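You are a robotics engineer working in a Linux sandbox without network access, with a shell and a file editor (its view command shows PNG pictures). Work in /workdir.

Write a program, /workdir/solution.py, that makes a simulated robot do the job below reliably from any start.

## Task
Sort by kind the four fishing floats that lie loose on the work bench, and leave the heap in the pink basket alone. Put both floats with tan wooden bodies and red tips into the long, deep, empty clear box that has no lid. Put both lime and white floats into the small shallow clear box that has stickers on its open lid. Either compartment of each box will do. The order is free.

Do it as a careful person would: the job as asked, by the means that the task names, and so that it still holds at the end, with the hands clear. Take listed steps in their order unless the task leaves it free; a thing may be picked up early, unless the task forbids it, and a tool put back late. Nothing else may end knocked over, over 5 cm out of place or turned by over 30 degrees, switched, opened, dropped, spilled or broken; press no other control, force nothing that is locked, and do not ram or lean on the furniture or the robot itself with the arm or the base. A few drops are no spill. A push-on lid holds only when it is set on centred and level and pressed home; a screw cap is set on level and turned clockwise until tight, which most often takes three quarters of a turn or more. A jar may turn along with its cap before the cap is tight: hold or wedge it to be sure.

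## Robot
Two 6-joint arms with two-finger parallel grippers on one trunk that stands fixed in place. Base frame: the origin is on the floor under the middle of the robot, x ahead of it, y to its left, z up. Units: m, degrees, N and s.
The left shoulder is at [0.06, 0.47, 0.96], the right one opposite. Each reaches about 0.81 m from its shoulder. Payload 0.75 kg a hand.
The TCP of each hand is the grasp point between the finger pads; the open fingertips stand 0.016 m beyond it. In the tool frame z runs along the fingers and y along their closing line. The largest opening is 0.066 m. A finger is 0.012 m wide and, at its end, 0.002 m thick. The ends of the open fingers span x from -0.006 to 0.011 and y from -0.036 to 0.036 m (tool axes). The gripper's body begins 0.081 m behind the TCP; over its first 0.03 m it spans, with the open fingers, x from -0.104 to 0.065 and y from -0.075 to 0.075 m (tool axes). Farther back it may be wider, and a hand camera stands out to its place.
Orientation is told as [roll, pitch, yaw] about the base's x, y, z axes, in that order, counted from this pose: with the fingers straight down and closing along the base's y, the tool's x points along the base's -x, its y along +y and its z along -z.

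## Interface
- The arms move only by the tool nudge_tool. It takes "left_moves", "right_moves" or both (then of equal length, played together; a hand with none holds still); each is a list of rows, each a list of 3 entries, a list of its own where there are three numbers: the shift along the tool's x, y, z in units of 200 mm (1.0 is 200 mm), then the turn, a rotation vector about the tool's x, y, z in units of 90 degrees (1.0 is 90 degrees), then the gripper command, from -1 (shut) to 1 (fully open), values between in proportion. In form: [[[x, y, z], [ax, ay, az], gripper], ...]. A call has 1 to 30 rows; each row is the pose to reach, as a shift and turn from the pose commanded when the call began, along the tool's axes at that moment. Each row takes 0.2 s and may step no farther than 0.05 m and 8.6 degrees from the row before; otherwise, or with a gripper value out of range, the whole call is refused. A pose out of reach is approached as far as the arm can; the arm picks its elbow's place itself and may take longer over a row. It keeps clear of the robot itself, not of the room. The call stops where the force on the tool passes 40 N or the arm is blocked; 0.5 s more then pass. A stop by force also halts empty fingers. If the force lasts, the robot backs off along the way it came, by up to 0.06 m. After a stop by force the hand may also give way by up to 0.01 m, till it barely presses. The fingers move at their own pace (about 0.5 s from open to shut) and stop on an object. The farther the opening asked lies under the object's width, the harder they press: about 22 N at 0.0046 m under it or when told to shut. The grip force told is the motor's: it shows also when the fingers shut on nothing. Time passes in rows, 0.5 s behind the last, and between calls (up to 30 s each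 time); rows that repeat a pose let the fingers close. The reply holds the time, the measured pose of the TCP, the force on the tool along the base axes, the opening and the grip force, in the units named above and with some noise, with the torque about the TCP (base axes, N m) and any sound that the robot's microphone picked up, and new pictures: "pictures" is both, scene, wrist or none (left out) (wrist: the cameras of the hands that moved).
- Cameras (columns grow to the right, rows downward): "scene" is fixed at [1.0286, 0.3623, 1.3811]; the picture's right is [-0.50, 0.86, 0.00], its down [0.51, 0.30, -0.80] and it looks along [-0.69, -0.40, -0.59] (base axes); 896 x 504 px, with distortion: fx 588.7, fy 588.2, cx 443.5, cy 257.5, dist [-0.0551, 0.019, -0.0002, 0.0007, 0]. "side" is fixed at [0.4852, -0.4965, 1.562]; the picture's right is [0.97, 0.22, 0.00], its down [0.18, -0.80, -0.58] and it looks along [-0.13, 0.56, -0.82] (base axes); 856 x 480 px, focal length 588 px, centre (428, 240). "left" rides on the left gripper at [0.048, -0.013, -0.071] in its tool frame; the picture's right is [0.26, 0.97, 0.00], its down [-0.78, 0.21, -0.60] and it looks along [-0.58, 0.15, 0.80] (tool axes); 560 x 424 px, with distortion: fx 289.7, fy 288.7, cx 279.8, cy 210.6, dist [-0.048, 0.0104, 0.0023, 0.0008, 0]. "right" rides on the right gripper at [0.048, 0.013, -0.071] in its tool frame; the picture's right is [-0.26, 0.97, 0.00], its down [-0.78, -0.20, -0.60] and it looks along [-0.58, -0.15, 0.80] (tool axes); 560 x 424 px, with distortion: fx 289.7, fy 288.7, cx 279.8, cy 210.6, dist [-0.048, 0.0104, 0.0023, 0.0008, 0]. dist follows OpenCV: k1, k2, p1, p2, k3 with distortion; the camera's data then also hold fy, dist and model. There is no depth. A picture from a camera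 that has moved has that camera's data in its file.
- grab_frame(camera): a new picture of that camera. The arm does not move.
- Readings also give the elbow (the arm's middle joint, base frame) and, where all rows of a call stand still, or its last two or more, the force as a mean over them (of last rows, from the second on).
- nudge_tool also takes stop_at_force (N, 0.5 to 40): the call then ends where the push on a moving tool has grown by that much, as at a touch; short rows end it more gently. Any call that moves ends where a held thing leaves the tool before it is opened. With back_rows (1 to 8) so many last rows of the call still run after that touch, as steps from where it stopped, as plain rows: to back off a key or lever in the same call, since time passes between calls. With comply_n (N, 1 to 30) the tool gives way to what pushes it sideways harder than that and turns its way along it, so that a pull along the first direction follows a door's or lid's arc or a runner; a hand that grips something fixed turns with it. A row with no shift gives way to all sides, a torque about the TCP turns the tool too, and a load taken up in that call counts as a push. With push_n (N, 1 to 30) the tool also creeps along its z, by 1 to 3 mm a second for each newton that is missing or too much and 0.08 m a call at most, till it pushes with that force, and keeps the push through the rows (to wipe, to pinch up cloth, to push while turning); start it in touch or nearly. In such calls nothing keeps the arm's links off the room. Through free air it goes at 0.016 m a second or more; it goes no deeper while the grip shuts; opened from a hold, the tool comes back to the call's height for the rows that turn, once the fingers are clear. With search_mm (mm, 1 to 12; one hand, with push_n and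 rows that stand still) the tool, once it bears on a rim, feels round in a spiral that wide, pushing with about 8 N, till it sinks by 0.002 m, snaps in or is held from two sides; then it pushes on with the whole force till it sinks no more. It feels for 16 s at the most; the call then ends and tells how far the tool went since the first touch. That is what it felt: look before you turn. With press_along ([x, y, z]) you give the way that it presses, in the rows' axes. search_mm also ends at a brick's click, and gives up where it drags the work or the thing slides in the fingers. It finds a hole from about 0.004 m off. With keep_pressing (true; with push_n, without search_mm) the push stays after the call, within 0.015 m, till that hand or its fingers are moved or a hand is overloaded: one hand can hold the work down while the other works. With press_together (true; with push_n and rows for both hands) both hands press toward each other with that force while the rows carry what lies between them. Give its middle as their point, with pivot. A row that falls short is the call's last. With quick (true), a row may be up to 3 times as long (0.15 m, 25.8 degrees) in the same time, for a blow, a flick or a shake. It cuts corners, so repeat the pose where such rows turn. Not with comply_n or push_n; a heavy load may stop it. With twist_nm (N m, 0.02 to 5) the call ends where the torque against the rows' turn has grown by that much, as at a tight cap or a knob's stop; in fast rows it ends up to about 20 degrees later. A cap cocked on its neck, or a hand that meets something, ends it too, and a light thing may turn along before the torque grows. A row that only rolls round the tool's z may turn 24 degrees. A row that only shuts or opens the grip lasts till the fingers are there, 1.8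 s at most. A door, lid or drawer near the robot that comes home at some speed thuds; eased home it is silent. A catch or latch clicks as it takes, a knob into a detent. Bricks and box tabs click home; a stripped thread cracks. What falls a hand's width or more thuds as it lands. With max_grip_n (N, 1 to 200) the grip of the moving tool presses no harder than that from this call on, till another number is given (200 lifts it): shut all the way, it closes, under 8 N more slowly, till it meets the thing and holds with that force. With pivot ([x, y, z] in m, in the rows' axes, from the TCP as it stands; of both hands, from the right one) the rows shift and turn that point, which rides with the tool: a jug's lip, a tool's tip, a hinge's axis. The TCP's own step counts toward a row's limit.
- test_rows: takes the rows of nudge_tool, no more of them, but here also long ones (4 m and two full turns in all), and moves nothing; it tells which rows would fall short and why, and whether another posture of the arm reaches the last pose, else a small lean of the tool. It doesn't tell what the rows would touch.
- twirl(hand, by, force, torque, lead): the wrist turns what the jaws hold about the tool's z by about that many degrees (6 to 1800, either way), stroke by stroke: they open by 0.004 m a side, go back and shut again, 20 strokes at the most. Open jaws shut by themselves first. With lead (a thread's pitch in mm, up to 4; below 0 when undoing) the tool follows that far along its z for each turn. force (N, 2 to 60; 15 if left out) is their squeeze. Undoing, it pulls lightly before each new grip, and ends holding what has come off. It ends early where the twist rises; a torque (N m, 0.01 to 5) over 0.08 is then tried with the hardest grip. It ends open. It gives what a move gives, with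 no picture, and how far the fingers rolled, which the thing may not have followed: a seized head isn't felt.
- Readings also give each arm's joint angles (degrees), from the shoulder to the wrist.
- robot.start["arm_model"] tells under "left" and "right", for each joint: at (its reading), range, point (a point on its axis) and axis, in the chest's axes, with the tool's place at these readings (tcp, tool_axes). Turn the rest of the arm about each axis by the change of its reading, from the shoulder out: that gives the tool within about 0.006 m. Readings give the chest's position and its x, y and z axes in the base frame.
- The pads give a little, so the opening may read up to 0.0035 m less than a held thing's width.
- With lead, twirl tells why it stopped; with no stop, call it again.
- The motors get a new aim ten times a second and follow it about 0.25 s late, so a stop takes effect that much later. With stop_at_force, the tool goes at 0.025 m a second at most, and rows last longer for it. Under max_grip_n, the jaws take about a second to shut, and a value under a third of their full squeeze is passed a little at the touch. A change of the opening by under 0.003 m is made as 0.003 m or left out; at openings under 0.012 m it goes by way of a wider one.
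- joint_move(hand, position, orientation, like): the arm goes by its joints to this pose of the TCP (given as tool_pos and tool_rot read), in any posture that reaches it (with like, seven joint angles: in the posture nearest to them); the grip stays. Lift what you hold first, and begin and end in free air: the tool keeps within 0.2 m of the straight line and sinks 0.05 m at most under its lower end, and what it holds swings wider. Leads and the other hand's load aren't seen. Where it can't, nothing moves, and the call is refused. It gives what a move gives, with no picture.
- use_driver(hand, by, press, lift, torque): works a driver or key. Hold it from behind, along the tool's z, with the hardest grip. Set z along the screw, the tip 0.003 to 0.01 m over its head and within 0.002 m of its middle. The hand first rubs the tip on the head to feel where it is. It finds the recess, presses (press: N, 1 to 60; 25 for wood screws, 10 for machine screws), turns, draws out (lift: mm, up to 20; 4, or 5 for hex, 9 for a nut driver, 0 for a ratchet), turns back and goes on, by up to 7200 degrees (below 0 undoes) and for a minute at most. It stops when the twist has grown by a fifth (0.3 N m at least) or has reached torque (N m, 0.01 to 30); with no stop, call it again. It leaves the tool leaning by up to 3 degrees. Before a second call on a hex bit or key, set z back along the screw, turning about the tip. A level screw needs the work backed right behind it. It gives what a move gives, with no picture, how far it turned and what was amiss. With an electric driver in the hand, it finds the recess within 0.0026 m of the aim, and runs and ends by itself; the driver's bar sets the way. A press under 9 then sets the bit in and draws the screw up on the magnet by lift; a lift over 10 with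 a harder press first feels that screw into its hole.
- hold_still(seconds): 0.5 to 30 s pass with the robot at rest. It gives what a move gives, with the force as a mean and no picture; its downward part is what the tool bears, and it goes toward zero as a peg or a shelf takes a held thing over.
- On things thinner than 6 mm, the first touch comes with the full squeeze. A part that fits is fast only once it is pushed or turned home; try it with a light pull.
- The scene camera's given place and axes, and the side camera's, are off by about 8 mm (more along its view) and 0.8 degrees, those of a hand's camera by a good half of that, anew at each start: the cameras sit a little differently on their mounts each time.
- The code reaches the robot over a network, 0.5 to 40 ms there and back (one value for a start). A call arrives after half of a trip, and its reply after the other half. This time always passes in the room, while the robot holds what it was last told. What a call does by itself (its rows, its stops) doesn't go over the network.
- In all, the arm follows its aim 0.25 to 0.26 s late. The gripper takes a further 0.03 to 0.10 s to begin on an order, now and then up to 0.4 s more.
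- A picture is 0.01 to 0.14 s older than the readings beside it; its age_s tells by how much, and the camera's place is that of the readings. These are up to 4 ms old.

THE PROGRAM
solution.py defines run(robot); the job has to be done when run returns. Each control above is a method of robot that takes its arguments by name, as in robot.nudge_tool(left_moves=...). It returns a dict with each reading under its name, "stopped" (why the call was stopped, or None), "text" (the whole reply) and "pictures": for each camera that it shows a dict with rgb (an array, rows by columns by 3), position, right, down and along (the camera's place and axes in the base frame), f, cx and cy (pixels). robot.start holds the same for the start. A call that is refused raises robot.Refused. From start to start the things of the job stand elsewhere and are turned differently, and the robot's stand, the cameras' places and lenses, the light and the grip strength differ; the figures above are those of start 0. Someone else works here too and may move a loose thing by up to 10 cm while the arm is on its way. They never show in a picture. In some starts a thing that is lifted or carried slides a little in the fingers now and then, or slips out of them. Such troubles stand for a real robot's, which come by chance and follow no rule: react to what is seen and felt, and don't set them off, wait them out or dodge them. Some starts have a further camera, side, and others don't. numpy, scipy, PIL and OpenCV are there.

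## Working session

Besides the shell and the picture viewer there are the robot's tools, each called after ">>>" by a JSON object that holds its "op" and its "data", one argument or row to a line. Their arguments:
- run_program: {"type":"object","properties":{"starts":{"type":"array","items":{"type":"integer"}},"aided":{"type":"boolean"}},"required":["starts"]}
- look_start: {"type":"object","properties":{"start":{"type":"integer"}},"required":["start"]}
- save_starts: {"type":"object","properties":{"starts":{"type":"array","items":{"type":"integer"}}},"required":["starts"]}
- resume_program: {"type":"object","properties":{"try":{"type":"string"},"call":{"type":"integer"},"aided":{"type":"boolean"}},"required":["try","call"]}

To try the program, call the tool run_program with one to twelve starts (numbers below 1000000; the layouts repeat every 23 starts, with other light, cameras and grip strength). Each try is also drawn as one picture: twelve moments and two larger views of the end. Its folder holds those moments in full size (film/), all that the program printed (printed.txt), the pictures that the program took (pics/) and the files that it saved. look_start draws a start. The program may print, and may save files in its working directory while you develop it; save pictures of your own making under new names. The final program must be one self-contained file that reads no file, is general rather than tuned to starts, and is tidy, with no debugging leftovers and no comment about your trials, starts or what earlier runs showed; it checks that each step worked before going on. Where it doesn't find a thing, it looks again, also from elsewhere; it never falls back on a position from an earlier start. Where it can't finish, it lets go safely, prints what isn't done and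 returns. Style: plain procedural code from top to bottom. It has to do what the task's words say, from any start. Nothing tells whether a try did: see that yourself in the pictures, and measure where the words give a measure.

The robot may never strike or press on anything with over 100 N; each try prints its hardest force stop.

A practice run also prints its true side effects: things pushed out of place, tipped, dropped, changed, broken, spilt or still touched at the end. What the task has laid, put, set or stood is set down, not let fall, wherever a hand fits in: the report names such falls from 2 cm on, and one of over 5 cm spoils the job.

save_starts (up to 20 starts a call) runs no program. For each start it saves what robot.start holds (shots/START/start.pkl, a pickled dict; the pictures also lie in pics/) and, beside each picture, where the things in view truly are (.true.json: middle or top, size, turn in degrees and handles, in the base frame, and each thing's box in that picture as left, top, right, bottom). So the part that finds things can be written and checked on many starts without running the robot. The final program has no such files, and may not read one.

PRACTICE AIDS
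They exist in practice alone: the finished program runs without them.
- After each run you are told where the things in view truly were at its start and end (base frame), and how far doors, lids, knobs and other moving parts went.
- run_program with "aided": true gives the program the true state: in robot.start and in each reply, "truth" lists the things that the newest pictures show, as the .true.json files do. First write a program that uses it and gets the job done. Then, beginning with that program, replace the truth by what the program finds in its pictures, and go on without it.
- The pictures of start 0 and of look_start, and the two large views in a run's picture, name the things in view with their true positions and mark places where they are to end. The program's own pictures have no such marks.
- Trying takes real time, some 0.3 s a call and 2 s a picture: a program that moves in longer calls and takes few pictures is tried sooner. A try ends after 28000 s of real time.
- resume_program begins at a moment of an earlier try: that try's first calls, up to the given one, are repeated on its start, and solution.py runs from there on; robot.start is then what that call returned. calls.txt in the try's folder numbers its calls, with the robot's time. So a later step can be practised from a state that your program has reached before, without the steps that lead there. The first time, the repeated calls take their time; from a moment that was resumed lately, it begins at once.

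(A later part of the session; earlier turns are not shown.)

```bash
cd /workdir && ls && cat build.sh && wc -l src/*.py && cat src/p1.py
```

```text
ba.py
base.py
build.sh
cand0.pkl
cand20.pkl
exp_jit.py
fit004.pkl
fr1.py
fr2.py
fr3.py
fr4.py
hf.py
hv.py
kin.py
lg.py
o1.txt
o2.txt
pics
rp.py
runs
shots
sol.py
solution.py
src
start0
t1.py
t10.py
t2.py
t20.py
t21.py
t22.py
t3.py
t4.py
t5.py
t6.py
t6b.py
t7.py
t8.py
t9.py
t9b.py
tr.sh
tr004.pkl
util.py
v
v.jpg
vis.py
#!/bin/bash
# ./build.sh [debug [hidden,cameras] | final]
cd /workdir; cat src/p[0-9].py > sol.py
if [ "$1" = debug ]; then cat sol.py <(sed "s/@HIDE@/$2/" src/debug.py) > solution.py; elif [ "$1" = final ]; then cp sol.py solution.py; fi
   91 src/debug.py
  298 src/p1.py
  493 src/p2.py
  139 src/p3.py
  210 src/p4.py
  322 src/p5.py
 1553 total
"""Sort the four loose fishing floats into their boxes.

The boxes are found by their bright rims, the floats by their colours. The rims and the hands' own
fingertips also calibrate the arms and cameras. Each float is pinched off the bench, carried low and
set down on the floor of its box; every step is checked by sight or by feel.
"""
import cv2
import numpy as np
from scipy.ndimage import gaussian_filter1d, maximum_filter, maximum_filter1d
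from scipy.spatial.transform import Rotation

# ------------------------------------------------------------------ the things (metres, radians)

DEG = np.pi / 180
UP = np.array([0.0, 0.0, 1.0])
HANDS = ("left", "right")
BENCH = 0.76                                    # height of the bench top
WORK_AREA = (0.20, 0.86, -0.48, 0.52)           # x and y limits of the bench within the arms' reach

# A box's x runs along it, with the divider across it; the open lid lies on its +y side.
BOXES = {
    "deep": {"half": np.array([0.108, 0.048]), "height": 0.062, "divider": 0.0, "lid": None},
    "shallow": {"half": np.array([0.063, 0.045]), "height": 0.030, "divider": 0.002, "lid": (0.047, 0.137)},
}
WALL = 0.002
BOX_FLOOR = 0.003
STICKERS = np.array([[0.0294, 0.094, 0.024], [-0.038, 0.0675, 0.024], [0.040, 0.065, 0.024]])

# Floats, in mm from the thickest place toward the antenna: radii, and the upper ends of the colours.
FLOATS = {
    "wooden": {
        "box": "deep",
        "at": [-27, -25, -20, -15, -10, -5, 0, 4, 7, 10, 12, 13.5, 27],
        "radius": [0.5, 2.4, 3.8, 4.7, 5.4, 5.9, 6.1, 6.1, 5.7, 4.5, 2.5, 1.2, 1.3],
        "bands": [(-1.5, "tan"), (4.5, "yellow"), (13.5, "red"), (18, "yellow"), (27, "red")],
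    },
    "lime": {
        "box": "shallow",
        "at": [-21.5, -20, -16, -11, -6, 0, 6, 11, 14, 15.5, 29.5],
        "radius": [0.5, 2.2, 4.2, 5.6, 6.4, 6.7, 6.1, 4.6, 2.8, 1.3, 1.4],
        "bands": [(-10.3, "white"), (15.5, "lime"), (18, "white"), (23, "lime"), (29.5, "red")],
    },
}
CHROMA = {"tan": (60, 45), "yellow": (140, 15), "red": (20, 165), "lime": (165, -18), "white": (0, 0)}  # G-B, R-G
FLOAT_RADIUS = 0.0064
FLOATS_OF_A_KIND = 2

# ------------------------------------------------------------------ the robot

JOINTS = [0, 1, 3, 4, 5, 6]                     # the readings that belong to real joints
FINGERS_DOWN = np.diag([-1.0, 1.0, -1.0])
FULL_OPENING = 0.066
WRIST_TO_TCP = 0.2
WRIST_REACH = 0.594                             # farthest the wrist is sent from the shoulder
PAD = np.array([0.004, 0.0, 0.011])             # where a float is pinched, in the tool frame
# Cross-sections of a finger: tool z, least and greatest x, inner and outer y beyond half the opening.
FINGER = np.array([
    [0.016, -0.001, 0.009, -0.001, 0.002],
    [0.003, -0.006, 0.012, 0.000, 0.008],
    [-0.017, -0.012, 0.017, 0.002, 0.017],
    [-0.037, -0.021, 0.024, 0.004, 0.026],
    [-0.052, -0.028, 0.029, 0.005, 0.028],
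    [-0.081, -0.022, 0.022, 0.006, 0.028],
])
# Bars across the gripper's underside, as tool x, z and half length: rail, hand camera, second housing.
BODY_BARS = [(-0.022, -0.081, 0.076), (0.0, -0.081, 0.076), (0.022, -0.081, 0.076),
             (0.031, -0.077, 0.016), (0.039, -0.074, 0.024), (0.047, -0.069, 0.024), (0.055, -0.065, 0.024),
             (0.065, -0.076, 0.024), (-0.04, -0.11, 0.02), (-0.055, -0.092, 0.026), (-0.073, -0.092, 0.026),
             (-0.091, -0.092, 0.026), (-0.11, -0.092, 0.026)]
BODY = np.array([(x, y, z) for x, z, half in BODY_BARS for y in np.linspace(-half, half, 2 + int(half / 0.008))])
# The slab that the arms stand on.
STAND = np.array([[-0.3, -0.7, 0.0], [0.2, 0.7, 0.835]])
# A finger's outline in its hand's camera: far root, far tip, near tip, near root.
FINGER_OUTLINE = np.array([[-14.0, 2.5, -26.4], [0.1, -1.3, 13.8], [9.5, -0.8, 15.1], [16.1, 12.3, -16.5]]) / 1000

# How far the command must lead each joint to turn it backward and forward, and what a metre of reach adds.
LEAD = np.array([[-0.15, 0.12, -0.74, -0.1, -0.22, -0.19], [0.15, 0.72, -0.02, 0.1, 0.18, 0.19]]) * DEG
LEAD_PER_METRE = np.array([[0, -5.5, 0, 0, 0, 0], [0, -2.0, 0, 0, 0, 0]]) * DEG
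GRIP_FORCE = 14
LETTING_GO = 0.021                              # the opening at which a float is let go
HANDOVER_COST = 7                               # in the planner's units, as is the next
TOO_AWKWARD = 30
TRAVEL_HEIGHT = BENCH + 0.11                    # of the TCP, clear of both boxes
PARKING = {"left": np.array([0.33, 0.42, 1.0]), "right": np.array([0.31, -0.40, 1.0])}
# Places on the bench that each hand looks at when something is missing.
LOOKOUTS = {"left": [(0.58, 0.16), (0.40, 0.10), (0.50, 0.33), (0.70, 0.30)],
            "right": [(0.50, -0.12), (0.34, -0.04), (0.42, -0.28), (0.64, -0.20)]}
ROUNDS = 18                                     # of looking for a float and moving it

# ------------------------------------------------------------------ the unknowns and how well they are known

MOUNT_SPREAD = np.r_[[0.0035] * 3, [0.5 * DEG] * 3]     # a hand camera's shift and turn
# An arm's joint offsets, the shift of its foot, and its camera's mount.
ARM_SPREAD = np.r_[[0.9 * DEG] * 3, [3.5 * DEG] * 3, 0.01, 0.01, 0.006, MOUNT_SPREAD]
CAMERA_SPREAD = np.r_[[0.007] * 3, [0.7 * DEG] * 3]
BOX_SPREAD = np.array([0.05, 0.05, 20 * DEG])
PLAY_SPREAD = np.r_[[0.0008] * 3, [0.2 * DEG] * 3]      # what a hand's pose is off by in a single picture
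SPREADS = {"left": ARM_SPREAD, "right": ARM_SPREAD, "scene": CAMERA_SPREAD, "side": CAMERA_SPREAD,
           "deep": BOX_SPREAD, "shallow": BOX_SPREAD, "play": PLAY_SPREAD}


class Setback(Exception):
    """A step that didn't work out; the job goes on from a fresh look."""


def new_world(start):
    """All that the program knows: estimates with their covariance, the readings and the commands."""
    ends = np.cumsum([len(s) for s in SPREADS.values()])
    spread = np.concatenate(list(SPREADS.values()))
    return {
        "slot": {name: np.arange(end - len(s), end) for (name, s), end in zip(SPREADS.items(), ends)},
        "x": np.zeros(len(spread)),
        "cov": np.diag(spread ** 2),
        "found": set(),
        "calibrated": set(),
        "floats": [],
        "phantoms": [],
        "sorted": dict.fromkeys(FLOATS, 0),
        "model": start["arm_model"],
        "chest": np.array(start["chest position"]),
        "fixed": [name for name in ("scene", "side") if name in start["pictures"]],
        "reading": start,
        "arm": {},
        "rng": np.random.default_rng(1),
    }


def forget(world, name, value):
    """Give an unknown a new value and take it as no better known than at first."""
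    slot = world["slot"][name]
    world["x"][slot] = value
    world["cov"][slot, :] = world["cov"][:, slot] = 0
    world["cov"][slot, slot] = SPREADS[name] ** 2


def slopes(function, x, slots):
    """The derivatives of function(x) by the unknowns in slots."""
    base = function(x)
    columns = []
    for i in slots:
        shifted = x.copy()
        shifted[i] += 1e-5
        columns.append((function(shifted) - base) / 1e-5)
    return base, np.stack(columns, 1)


def absorb(world, misfit, names):
    """Robust, iterated Kalman update; misfit(x) gives measurement errors in units of their noise."""
    slots = np.concatenate([world["slot"][name] for name in names])
    before, cov = world["x"], world["cov"]
    x = before.copy()
    for turn in range(4):
        error, jacobian = slopes(misfit, x, slots)
        noise = 1 + error ** 2 if turn else np.ones(len(error))
        cross = cov[:, slots] @ jacobian.T
        gain = np.linalg.solve(jacobian @ cross[slots] + np.diag(noise), cross.T).T
        x = before + gain @ (jacobian @ (x - before)[slots] - error)
    cov = cov - gain @ cross.T
    world["x"], world["cov"] = x, (cov + cov.T) / 2


# ------------------------------------------------------------------ geometry and kinematics

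def turn_by(vector):
    return cv2.Rodrigues(np.asarray(vector, float))[0]


def turn_of(matrix):
    return Rotation.from_matrix(matrix).as_rotvec()


def wrap(angle):
    return (angle + np.pi) % (2 * np.pi) - np.pi


def unit(v):
    return v / (np.linalg.norm(v, axis=-1, keepdims=True) + 1e-12)


def level(yaw):
    """The level direction with this heading."""
    return np.stack([np.cos(yaw), np.sin(yaw), np.zeros_like(yaw)], -1)


def heading(v):
    return np.arctan2(v[..., 1], v[..., 0])


def tool_axes(yaw, roll=0.0, pitch=0.0):
    """Fingers down, then turned; roll is the slope of the closing line, pitch the lean about it."""
    angles = np.stack(np.broadcast_arrays(yaw, roll, pitch), -1)
    return Rotation.from_euler("ZXY", angles).as_matrix() @ FINGERS_DOWN


def arm_errors(world, hand, x=None):
    """An arm's joint offsets and the shift of its foot."""
    errors = (world["x"] if x is None else x)[world["slot"][hand]]
    return errors[:6], errors[6:9]


def shoulder(world, hand):
    return world["chest"] + world["model"][hand]["point"][1] + arm_errors(world, hand)[1]


def forward(world, hand, q):
    """The TCP, the tool's axes and the Jacobian, as the robot reckons them from motor angles q."""
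    model = world["model"][hand]
    axes, shift = np.eye(3), world["chest"]
    points, lines = [], []
    for i, angle in zip(JOINTS, q):
        point, line = np.array(model["point"][i]), unit(np.array(model["axis"][i]))
        points.append(axes @ point + shift)
        lines.append(axes @ line)
        axes = axes @ turn_by(line * (angle - model["at"][i] * DEG))
        shift = points[-1] - axes @ point
    tcp = axes @ model["tcp"] + shift
    u, _, v = np.linalg.svd(np.array(model["tool_axes"]).T)
    return tcp, axes @ u @ v, np.vstack([np.cross(lines, tcp - np.array(points)).T, np.transpose(lines)])


def inverse(world, hand, tcp, axes, seed):
    """The motor angles near seed at which the robot reckons this pose, or comes closest to it."""
    q = np.array(seed, float)
    for _ in range(40):
        at, turned, jacobian = forward(world, hand, q)
        error = np.r_[tcp - at, turn_of(axes @ turned.T)]
        if np.abs(error).max() < 2e-5:
            break
        step = np.linalg.solve(jacobian.T @ jacobian + 1e-5 * np.eye(6), jacobian.T @ error)
        q += step / max(1.0, np.abs(step).max() / 0.3)
        q[2] = max(q[2], 20 * DEG)
    return q


def spin_of(world, hand, tcp, axes):
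    """How far the tool is turned about the vertical from the arm's plane."""
    outward = heading(tcp - axes[..., 2] * WRIST_TO_TCP - shoulder(world, hand))
    own = np.arctan2(-axes[..., 1, 0] - axes[..., 0, 1], axes[..., 1, 1] - axes[..., 0, 0])
    return wrap(own - outward)


def pose_at(world, hand, q, x=None):
    """The true pose of the tool at motor angles q."""
    offsets, shift = arm_errors(world, hand, x)
    tcp, axes, _ = forward(world, hand, q + offsets)
    return tcp + shift, axes


def posture(world, hand, tcp, axes):
    """The motor angles for a true pose, with the elbow up and the wrist within its range."""
    side = 1 if hand == "right" else -1
    outward = heading(tcp - shoulder(world, hand))
    seed = [side * outward, 35 * DEG, 65 * DEG, 0, 65 * DEG, -side * spin_of(world, hand, tcp, axes)]
    offsets, shift = arm_errors(world, hand)
    return inverse(world, hand, tcp - shift, axes, seed) - offsets


def wrist_distance(world, hand, tcp, axes):
    return np.linalg.norm(tcp - axes[..., 2] * WRIST_TO_TCP - shoulder(world, hand), axis=-1)


def read_pose(reading, hand):
    turned = Rotation.from_euler("xyz", reading[hand + "_tool_rot"], degrees=True).as_matrix()
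    return np.array(reading[hand + "_tool_pos"]), turned @ FINGERS_DOWN


def read_joints(world, hand):
    """The motors' angles; the pose reading gives them more finely than the joint reading does."""
    rough = np.array(world["reading"][hand + "_joint angles"])[JOINTS] * DEG
    return inverse(world, hand, *read_pose(world["reading"], hand), rough)


def true_pose(world, hand):
    return pose_at(world, hand, read_joints(world, hand))


def finger_points(opening, z):
    """Points round both fingers' cross-sections at these tool z, as (finger, point, xyz)."""
    z = np.asarray(z, float)
    x0, x1, y0, y1 = (np.interp(-z, -FINGER[:, 0], FINGER[:, k]) for k in range(1, 5))
    one = np.concatenate([np.stack([x, y + opening / 2, z], 1) for x in (x0, (x0 + x1) / 2, x1) for y in (y0, y1)])
    return np.stack([one, one * [1, -1, 1]])


def box_pose(world, box, x=None):
    """The middle of a box's foot and its axes."""
    px, py, yaw = (world["x"] if x is None else x)[world["slot"][box]]
    return np.array([px, py, BENCH]), turn_by(UP * yaw)


def box_holding(world, point):
    """The box that a point lies in or over, if any."""
    for box in sorted(world["found"]):
        origin, axes = box_pose(world, box)
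        if (np.abs((point - origin) @ axes)[:2] < BOXES[box]["half"]).all():
            return box
    return None
```

```bash
cd /workdir && cat src/p3.py src/p4.py
```

```text
# ------------------------------------------------------------------ moving the arms

def leads(world, hand, q):
    """By how much the commands must lead the motors, against weight and friction, going backward and forward."""
    tcp, axes, _ = forward(world, hand, q)
    return LEAD + LEAD_PER_METRE * np.linalg.norm((tcp - 0.13 * axes[:, 2] - shoulder(world, hand))[:2])


def take_over(robot, world, hand):
    """Command the pose that the arm rests in, since all rows count from the commanded pose."""
    arm = world["arm"].setdefault(hand, {"opening": FULL_OPENING, "held": None})
    arm["aim"] = arm["command"] = read_joints(world, hand)
    command = arm["aim"] + leads(world, hand, arm["aim"]).mean(0)
    tcp, axes, _ = forward(world, hand, command)
    angles = Rotation.from_matrix(axes @ FINGERS_DOWN).as_euler("xyz", degrees=True)
    try:
        world["reading"] = robot.joint_move(hand=hand, position=tcp.tolist(), orientation=angles.tolist(),
                                            like=list(world["reading"][hand + "_joint angles"]))
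        arm["command"] = command
    except robot.Refused as refusal:
        print("the", hand, "arm goes on from its measured pose:", refusal)


def send(robot, world, hand, commands, **options):
    """Play a series of commanded motor angles as rows."""
    arm = world["arm"][hand]
    grip = 2 * arm["opening"] / FULL_OPENING - 1
    for first in range(0, len(commands), 24):
        chunk = commands[first:first + 24]
        tcp, axes, _ = forward(world, hand, arm["command"])
        poses = [forward(world, hand, q) for q in chunk]
        rows = [[((at - tcp) @ axes / 0.2).tolist(), (turn_of(axes.T @ turned) / (90 * DEG)).tolist(), float(grip)]
                for at, turned, _ in poses]
        world["reading"] = reply = robot.nudge_tool(**{hand + "_moves": rows}, **options)
        arm["command"] = chunk[-1]
        if reply["stopped"]:
            take_over(robot, world, hand)
            raise Setback(reply["stopped"])


def drive(robot, world, hand, aims):
    """Lead the motors through the aims against their friction."""
    arm = world["arm"][hand]
    commands = [arm["command"]]
    for before, aim in zip([arm["aim"]] + aims, aims):
        backward, onward = leads(world, hand, aim)
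        kept = np.clip(commands[-1] - before, backward, onward)
        command = aim + np.where(np.abs(aim - before) < 0.02 * DEG, kept, np.where(aim > before, onward, backward))
        (a, a_axes, _), (b, b_axes, _) = forward(world, hand, commands[-1]), forward(world, hand, command)
        rows = 1 + int(max(np.linalg.norm(b - a) / 0.04, np.linalg.norm(turn_of(a_axes.T @ b_axes)) / (7.2 * DEG)))
        commands += list(np.linspace(commands[-1], command, rows + 1)[1:])
    send(robot, world, hand, commands[1:] + commands[-1:])
    arm["aim"] = aims[-1]


def relax(robot, world, hand):
    """Rest the arm where it is, so that it presses on nothing."""
    arm = world["arm"][hand]
    arm["aim"] = read_joints(world, hand)
    rest = arm["aim"] + leads(world, hand, arm["aim"]).mean(0)
    send(robot, world, hand, list(np.linspace(arm["command"], rest, 4)[1:]))


def set_fingers(robot, world, hand, opening):
    world["arm"][hand]["opening"] = opening
    send(robot, world, hand, [world["arm"][hand]["command"]] * 3, max_grip_n=GRIP_FORCE)


def is_holding(world, hand):
    return world["arm"][hand]["opening"] == 0 and 0.003 < world["reading"][hand + "_width"] < 0.018


def line(world, hand, start, end):
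    """Poses from start to end, easing in and out, with the wrist on a straight course over the bench."""
    q0, q1 = posture(world, hand, *start), posture(world, hand, *end)
    pace = 0.014 if min(start[0][2], end[0][2]) < TRAVEL_HEIGHT - 0.01 else 0.028
    count = 2 + int(1.3 * max(np.linalg.norm(end[0] - start[0]) / pace, np.abs(q1 - q0).max() / (6 * DEG)))
    even = np.arange(1, count + 1) / count
    poses = []
    for share in 0.4 * even + 0.6 * even ** 2 * (3 - 2 * even):
        axes = pose_at(world, hand, q0 + share * (q1 - q0))[1]
        swing = (axes[:, 2] - (1 - share) * start[1][:, 2] - share * end[1][:, 2]) * [WRIST_TO_TCP, WRIST_TO_TCP, 0]
        poses.append((start[0] + share * (end[0] - start[0]) + swing, axes))
    return poses


def lean_to_reach(world, hand, pose, pivot, reach):
    """A pose, leaned outward about a pivot as far as it takes to bring the wrist within reach."""
    step = turn_by(unit(np.cross(pivot - shoulder(world, hand), UP)) * DEG)
    tcp, axes = pose
    for _ in range(55):
        if wrist_distance(world, hand, tcp, axes) <= reach:
            break
        tcp, axes = pivot + step @ (tcp - pivot), step @ axes
    return tcp, axes


def raised(world, hand, pose, height):
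    """The pose straight above the given one, unless that is at this height already."""
    tcp = np.r_[pose[0][:2], max(pose[0][2], height)]
    return lean_to_reach(world, hand, (tcp, pose[1]), tcp, WRIST_REACH + 0.003)


def follow(robot, world, hand, corners):
    """Move through these poses, from where the hand is."""
    corners = [pose_at(world, hand, world["arm"][hand]["aim"])] + corners
    poses = [pose for a, b in zip(corners, corners[1:]) for pose in line(world, hand, a, b)]
    drive(robot, world, hand, [posture(world, hand, *pose) for pose in poses])


def travel(robot, world, hand, goal, height=TRAVEL_HEIGHT):
    """Go up to a safe height, across, and down to the goal."""
    here = true_pose(world, hand)
    corners = [raised(world, hand, here, height)] if here[0][2] < height - 0.005 else []
    corners += [raised(world, hand, goal, height)] if goal[0][2] < height - 0.005 else []
    follow(robot, world, hand, corners + [goal])


def lower(robot, world, hand, goal):
    """Go on straight down to a pose in short steps, until something holds the hand up; gives the way left."""
    tcp, axes = goal
    drift = true_pose(world, hand)[0] - pose_at(world, hand, world["arm"][hand]["aim"])[0]
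    short = planned = true_pose(world, hand)[0][2] - tcp[2]
    while planned > 0.0005:
        step = min(planned, np.clip(0.3 * planned, 0.003, 0.009))
        planned -= step
        drive(robot, world, hand, [posture(world, hand, tcp + UP * planned - drift, axes)])
        before, short = short, true_pose(world, hand)[0][2] - tcp[2]
        if short - planned > 0.0025 and before - short < 0.4 * step:
            relax(robot, world, hand)
            break
    return short


def park(robot, world, hand):
    goal = PARKING[hand], tool_axes(heading(PARKING[hand] - shoulder(world, hand)))
    if np.linalg.norm(true_pose(world, hand)[0] - goal[0]) > 0.06:
        travel(robot, world, hand, goal)

# ------------------------------------------------------------------ planning where the hand fits

def float_balls(kind, centre, axis):
    """A float as a string of balls: their middles and radii."""
    at = np.linspace(FLOATS[kind]["at"][0] + 1, FLOATS[kind]["at"][-1] - 1, 11)
    return centre + np.outer(at, axis) / 1000, np.interp(at, FLOATS[kind]["at"], FLOATS[kind]["radius"]) / 1000


def finger_balls(opening, z, held):
    """For each opening, points on the fingers and in a float that they hold, and the points' radii."""
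    apart = opening[:, None, None, None] * [[[0, 0.5, 0]], [[0, -0.5, 0]]]
    points = (finger_points(0, z) + apart).reshape(len(opening), -1, 3)
    radii = np.zeros(points.shape[1])
    if held:
        middles, sizes = float_balls(held["kind"], held["centre"], held["axis"])
        points = np.concatenate([points, np.broadcast_to(middles, (len(opening),) + middles.shape)], 1)
        radii = np.r_[radii, sizes]
    return points, radii


def drop_below(axes, opening, held):
    """How far the lowest point of the fingers, or of what they hold, lies under the TCP."""
    points, radii = finger_balls(opening, FINGER[:2, 0], held)
    return (radii - (points * axes[:, None, 2]).sum(2)).max(1)


def block_distance(points, low, high):
    """The distance of points, given as (pose, xyz, point), to a block; negative inside it."""
    beyond = np.maximum(low[:, None] - points, points - high[:, None])
    return np.sqrt((np.maximum(beyond, 0) ** 2).sum(1)) + np.minimum(beyond.max(1), 0)


def clearance(world, tcp, axes, opening, held=None, inside=None):
    """For each pose, the room between the hand and the things around; the fingers may be inside one box."""
    local, radii = finger_balls(opening, np.r_[np.arange(0.016, -0.045, -0.007), -0.052, -0.065], held)
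    fingers, body = tcp[..., None] + axes @ local.transpose(0, 2, 1), tcp[..., None] + axes @ BODY.T
    gaps = [body[:, 2] - BENCH - 0.014, block_distance(body, *STAND)]
    for box in world["found"]:
        origin, turned = box_pose(world, box)
        if np.linalg.norm(tcp - origin, axis=1).min() > 0.3:
            continue
        (x, y), height, lid = (BOXES[box][key] for key in ("half", "height", "lid"))
        block = np.array([-x, -y, -1]), np.array([x, lid[1] if lid else y, height])
        gaps.append(block_distance(turned.T @ (body - origin[:, None]), *block))
        points = turned.T @ (fingers - origin[:, None])
        if box == inside:
            along = points[:, 0] * np.sign(points[:, 0, :1])
            wall = np.minimum(np.minimum(along - 0.001, x - along), y - np.abs(points[:, 1])) - WALL
            above = points[:, 2] - height
            gaps.append(np.where((wall > 0) & (above > 0), np.hypot(wall, above), np.maximum(wall, above)) - radii)
        else:
            gaps.append(block_distance(points, *block) - radii)
    low = local[0, :, 2] + radii > 0
    for other in world["floats"]:
        if np.linalg.norm(tcp - other["centre"], axis=1).min() < 0.09:
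            for middle, size in zip(*float_balls(other["kind"], other["centre"], level(other["yaw"]))):
                apart = np.sqrt(((fingers[:, :, low] - middle[:, None]) ** 2).sum(1)) - size - radii[low]
                gaps.append(0.005 + 0.6 * apart)                # brushing a float matters less
    return np.min([gap.min(1) for gap in gaps], 0)


def excess(value, limit, scale):
    return (np.maximum(value - limit, 0) / scale) ** 2


def pose_cost(world, hand, tcp, axes, opening, held, inside):
    """How awkward each pose is, with the way straight down to it; under 1 or so is easy."""
    above = np.c_[tcp[:, :2], np.full(len(tcp), TRAVEL_HEIGHT)]
    reach = np.maximum(wrist_distance(world, hand, tcp, axes), wrist_distance(world, hand, above, axes))
    spin = np.abs(spin_of(world, hand, tcp, axes))
    room = clearance(world, tcp, axes, opening, held, inside)
    return (excess(reach, WRIST_REACH - 0.001, 0.001) + excess(reach, 0.565, 0.04)
            + excess(spin, 135 * DEG, 2 * DEG) + excess(spin, 0, 240 * DEG)
            + excess(-room, -0.008, 0.002) + excess(-room, -0.022, 0.014)
            + excess(np.arccos(-axes[:, 2, 2].clip(-1, 1)), 0, 35 * DEG))


def cheapest(world, costs, low, high, near):
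    """The parameters within bounds that cost least; where near is given, those close to it."""
    span = np.subtract(high, low)

    def score(tries):
        strayed = 0 if near is None else (((tries - near) / (0.1 * span)) ** 2).sum(1)
        return -costs(tries.clip(low, high))[0] - (((tries - tries.clip(low, high)) / span) ** 2).sum(1) - strayed

    if near is None:
        tries = refine(world, score, world["rng"].uniform(low, high, (2000, len(span))), 0.08 * span, 9, 24, 14, 0.82)[0]
    else:
        tries = np.array([near] * 4)
    best = refine(world, score, tries, 0.035 * span, 14, 4, 40, 0.84)[0][0].clip(low, high)
    cost, tcp, axes = (value[0] for value in costs(best[None]))
    return {"cost": float(cost), "pose": (tcp, axes), "choice": best}


def leaning_axes(world, hand, points, spin, sideways, outward):
    """Tool axes for fingertips at these points, leaning outward as told, or farther if reach calls for it."""
    away = points - shoulder(world, hand)
    distance, lever = np.hypot(away[:, 0], away[:, 1]), WRIST_TO_TCP + PAD[2]
    for height in (BENCH + 0.01, TRAVEL_HEIGHT - 0.01):
        under = shoulder(world, hand)[2] - height
        slant = np.hypot(distance, under)
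        sine = (slant ** 2 + lever ** 2 - (WRIST_REACH - 0.001) ** 2) / (2 * lever * np.cos(sideways) * slant)
        outward = np.maximum(outward, np.arcsin(sine.clip(-1, 1)) - np.arctan2(under, distance))
    leaned = Rotation.from_euler("ZYX", np.c_[heading(away), -outward, sideways]).as_matrix()
    return leaned @ tool_axes(spin)


def plan_grasp(world, hand, target, flip, near=None):
    """The pose in which the open fingertips stand on either side of a float, touching what it lies on."""
    inside = box_holding(world, target["centre"])

    def costs(tries):
        skew, roll, pitch, opening = tries.T
        axes = tool_axes(target["yaw"] + flip + skew, roll, pitch)
        rise = drop_below(axes, opening, None) - FLOAT_RADIUS + axes[:, 2, 0] * PAD[0]
        depth = rise / -axes[:, 2, 2]
        tcp = target["centre"] - axes[..., 0] * PAD[0] - axes[..., 2] * depth[:, None]
        bite = FINGER[0, 0] - depth
        leeway = (opening - 2 * FLOAT_RADIUS / np.cos(skew) - 0.01 * np.abs(np.tan(skew))) / 2
        cost = excess(-bite, -0.0058, 0.0012) + excess(-leeway, -0.008, 0.0025) + excess(np.abs(skew), 0, 20 * DEG)
        return cost + pose_cost(world, hand, tcp, axes, opening, None, inside), tcp, axes

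    plan = cheapest(world, costs, [-40 * DEG, -25 * DEG, -42 * DEG, 0.019], [40 * DEG, 25 * DEG, 42 * DEG, 0.034], near)
    tcp, axes = plan["pose"]
    lie = level(target["yaw"]) @ axes * [1, 0, 1]
    held = {"kind": target["kind"], "centre": (target["centre"] - tcp) @ axes, "axis": unit(lie)}
    return dict(plan, hand=hand, flip=flip, opening=plan["choice"][3], held=held)


def plan_release(world, hand, held, box, spot=None, near=None):
    """The pose in which to let a float go: low over the floor of a box, or else on the bench at a spot.

    On the bench it is laid so that it points at the other arm, which can then lean along it.
    """
    origin, turned = box_pose(world, box) if box else (np.r_[spot[:2], BENCH], np.eye(3))
    x, y = BOXES[box]["half"] - 0.014 if box else (0.003, 0.003)
    floor = BENCH + (BOX_FLOOR if box else 0)

    def costs(tries):
        points, opening = origin + tries[:, 3:5] @ turned.T[:2], np.full(len(tries), LETTING_GO)
        axes = leaning_axes(world, hand, points, *tries.T[:3])
        offset = axes @ held["centre"]
        tcp = points - offset
        tcp[:, 2] = floor + drop_below(axes, opening, held) + tries[:, 5]
        fall = tcp[:, 2] + offset[:, 2] - floor - FLOAT_RADIUS
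        cost = excess(fall, 0, 0.008 if box else 0.004) + excess(fall, 0.013, 0.0015)
        if not box:
            askew = np.sin(heading(axes @ held["axis"]) - heading(origin - shoulder(world, other_hand(hand))))
            cost = cost + (askew / 0.4) ** 2
        return cost + pose_cost(world, hand, tcp, axes, opening, held, box), tcp, axes

    low, high = [-140 * DEG, -20 * DEG, -10 * DEG, -x, -y, 0.001], [140 * DEG, 20 * DEG, 42 * DEG, x, y, 0.02]
    plans = [cheapest(world, costs, low, high, near)]
    while near is None and len(plans) < 4 and 5 < min(plan["cost"] for plan in plans) < TOO_AWKWARD * 2:
        plans.append(cheapest(world, costs, low, high, None))
    plan = min(plans, key=lambda one: one["cost"])
    tcp, axes = plan["pose"]
    return dict(plan, box=box, spot=spot, fall=(tcp + axes @ held["centre"])[2] - floor - FLOAT_RADIUS)


def other_hand(hand):
    return HANDS[1 - HANDS.index(hand)]


def plan_handover(world, hand, held, origin):
    """Where on the bench, on the way from origin to a box, to lay a float down for the other hand."""
    other, home = other_hand(hand), FLOATS[held["kind"]]["box"]
    places = [box_pose(world, box)[0] for box in sorted(world["found"])]
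    ends = places + [np.mean(places, 0), 0.75 * places[0] + 0.25 * places[-1], 0.25 * places[0] + 0.75 * places[-1]]
    spots = np.array([origin + share * (end - origin) for end in ends for share in np.linspace(0, 0.8, 9)])
    spots[:, 2] = BENCH + FLOAT_RADIUS
    upright = np.broadcast_to(FINGERS_DOWN, (len(spots), 3, 3))
    rough = excess(-clearance(world, spots + UP * 0.01, upright, np.full(len(spots), 0.03)), -0.025, 0.006)
    rough += sum(excess(wrist_distance(world, h, spots, upright), 0.57, 0.04) for h in HANDS)
    plans = []
    for spot in spots[np.argsort(rough)[:3]]:
        laid = {"kind": held["kind"], "centre": spot, "yaw": heading(spot - shoulder(world, other))}
        release, grasp = plan_release(world, hand, held, None, spot), plan_grasp(world, other, laid, 0.0)
        onward = grasp["cost"] + plan_release(world, other, grasp["held"], home)["cost"]
        plans.append(dict(release, cost=release["cost"] + onward + HANDOVER_COST))
    return min(plans, key=lambda plan: plan["cost"])


def plan_transfer(world, target):
    """The grasp, by either hand and either way round, and the release that bring a float on most easily."""
    home = FLOATS[target["kind"]]["box"]
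    grasps = sorted((plan_grasp(world, hand, target, flip) for hand in HANDS for flip in (0.0, np.pi)),
                    key=lambda plan: plan["cost"])
    best, least = None, np.inf
    for handover in (False, True):
        for grasp in grasps:
            if grasp["cost"] + handover * (HANDOVER_COST + 3) < least:
                hand, held = grasp["hand"], grasp["held"]
                release = (plan_handover(world, hand, held, target["centre"]) if handover
                           else plan_release(world, hand, held, home))
                if grasp["cost"] + release["cost"] < least:
                    best, least = (grasp, release), grasp["cost"] + release["cost"]
    return best


def carry_height(world, hand, goal, held):
    """The least height of the TCP at which a float can be carried to above a goal."""
    here = true_pose(world, hand)
    for height in np.arange(BENCH + 0.06, TRAVEL_HEIGHT + 0.015, 0.005):
        poses = line(world, hand, raised(world, hand, here, height), raised(world, hand, goal, height))
        tcp, axes = (np.array(part) for part in zip(*poses))
        if clearance(dict(world, floats=[]), tcp, axes, np.full(len(tcp), LETTING_GO), held).min() > 0.015:
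            break
    return height
```

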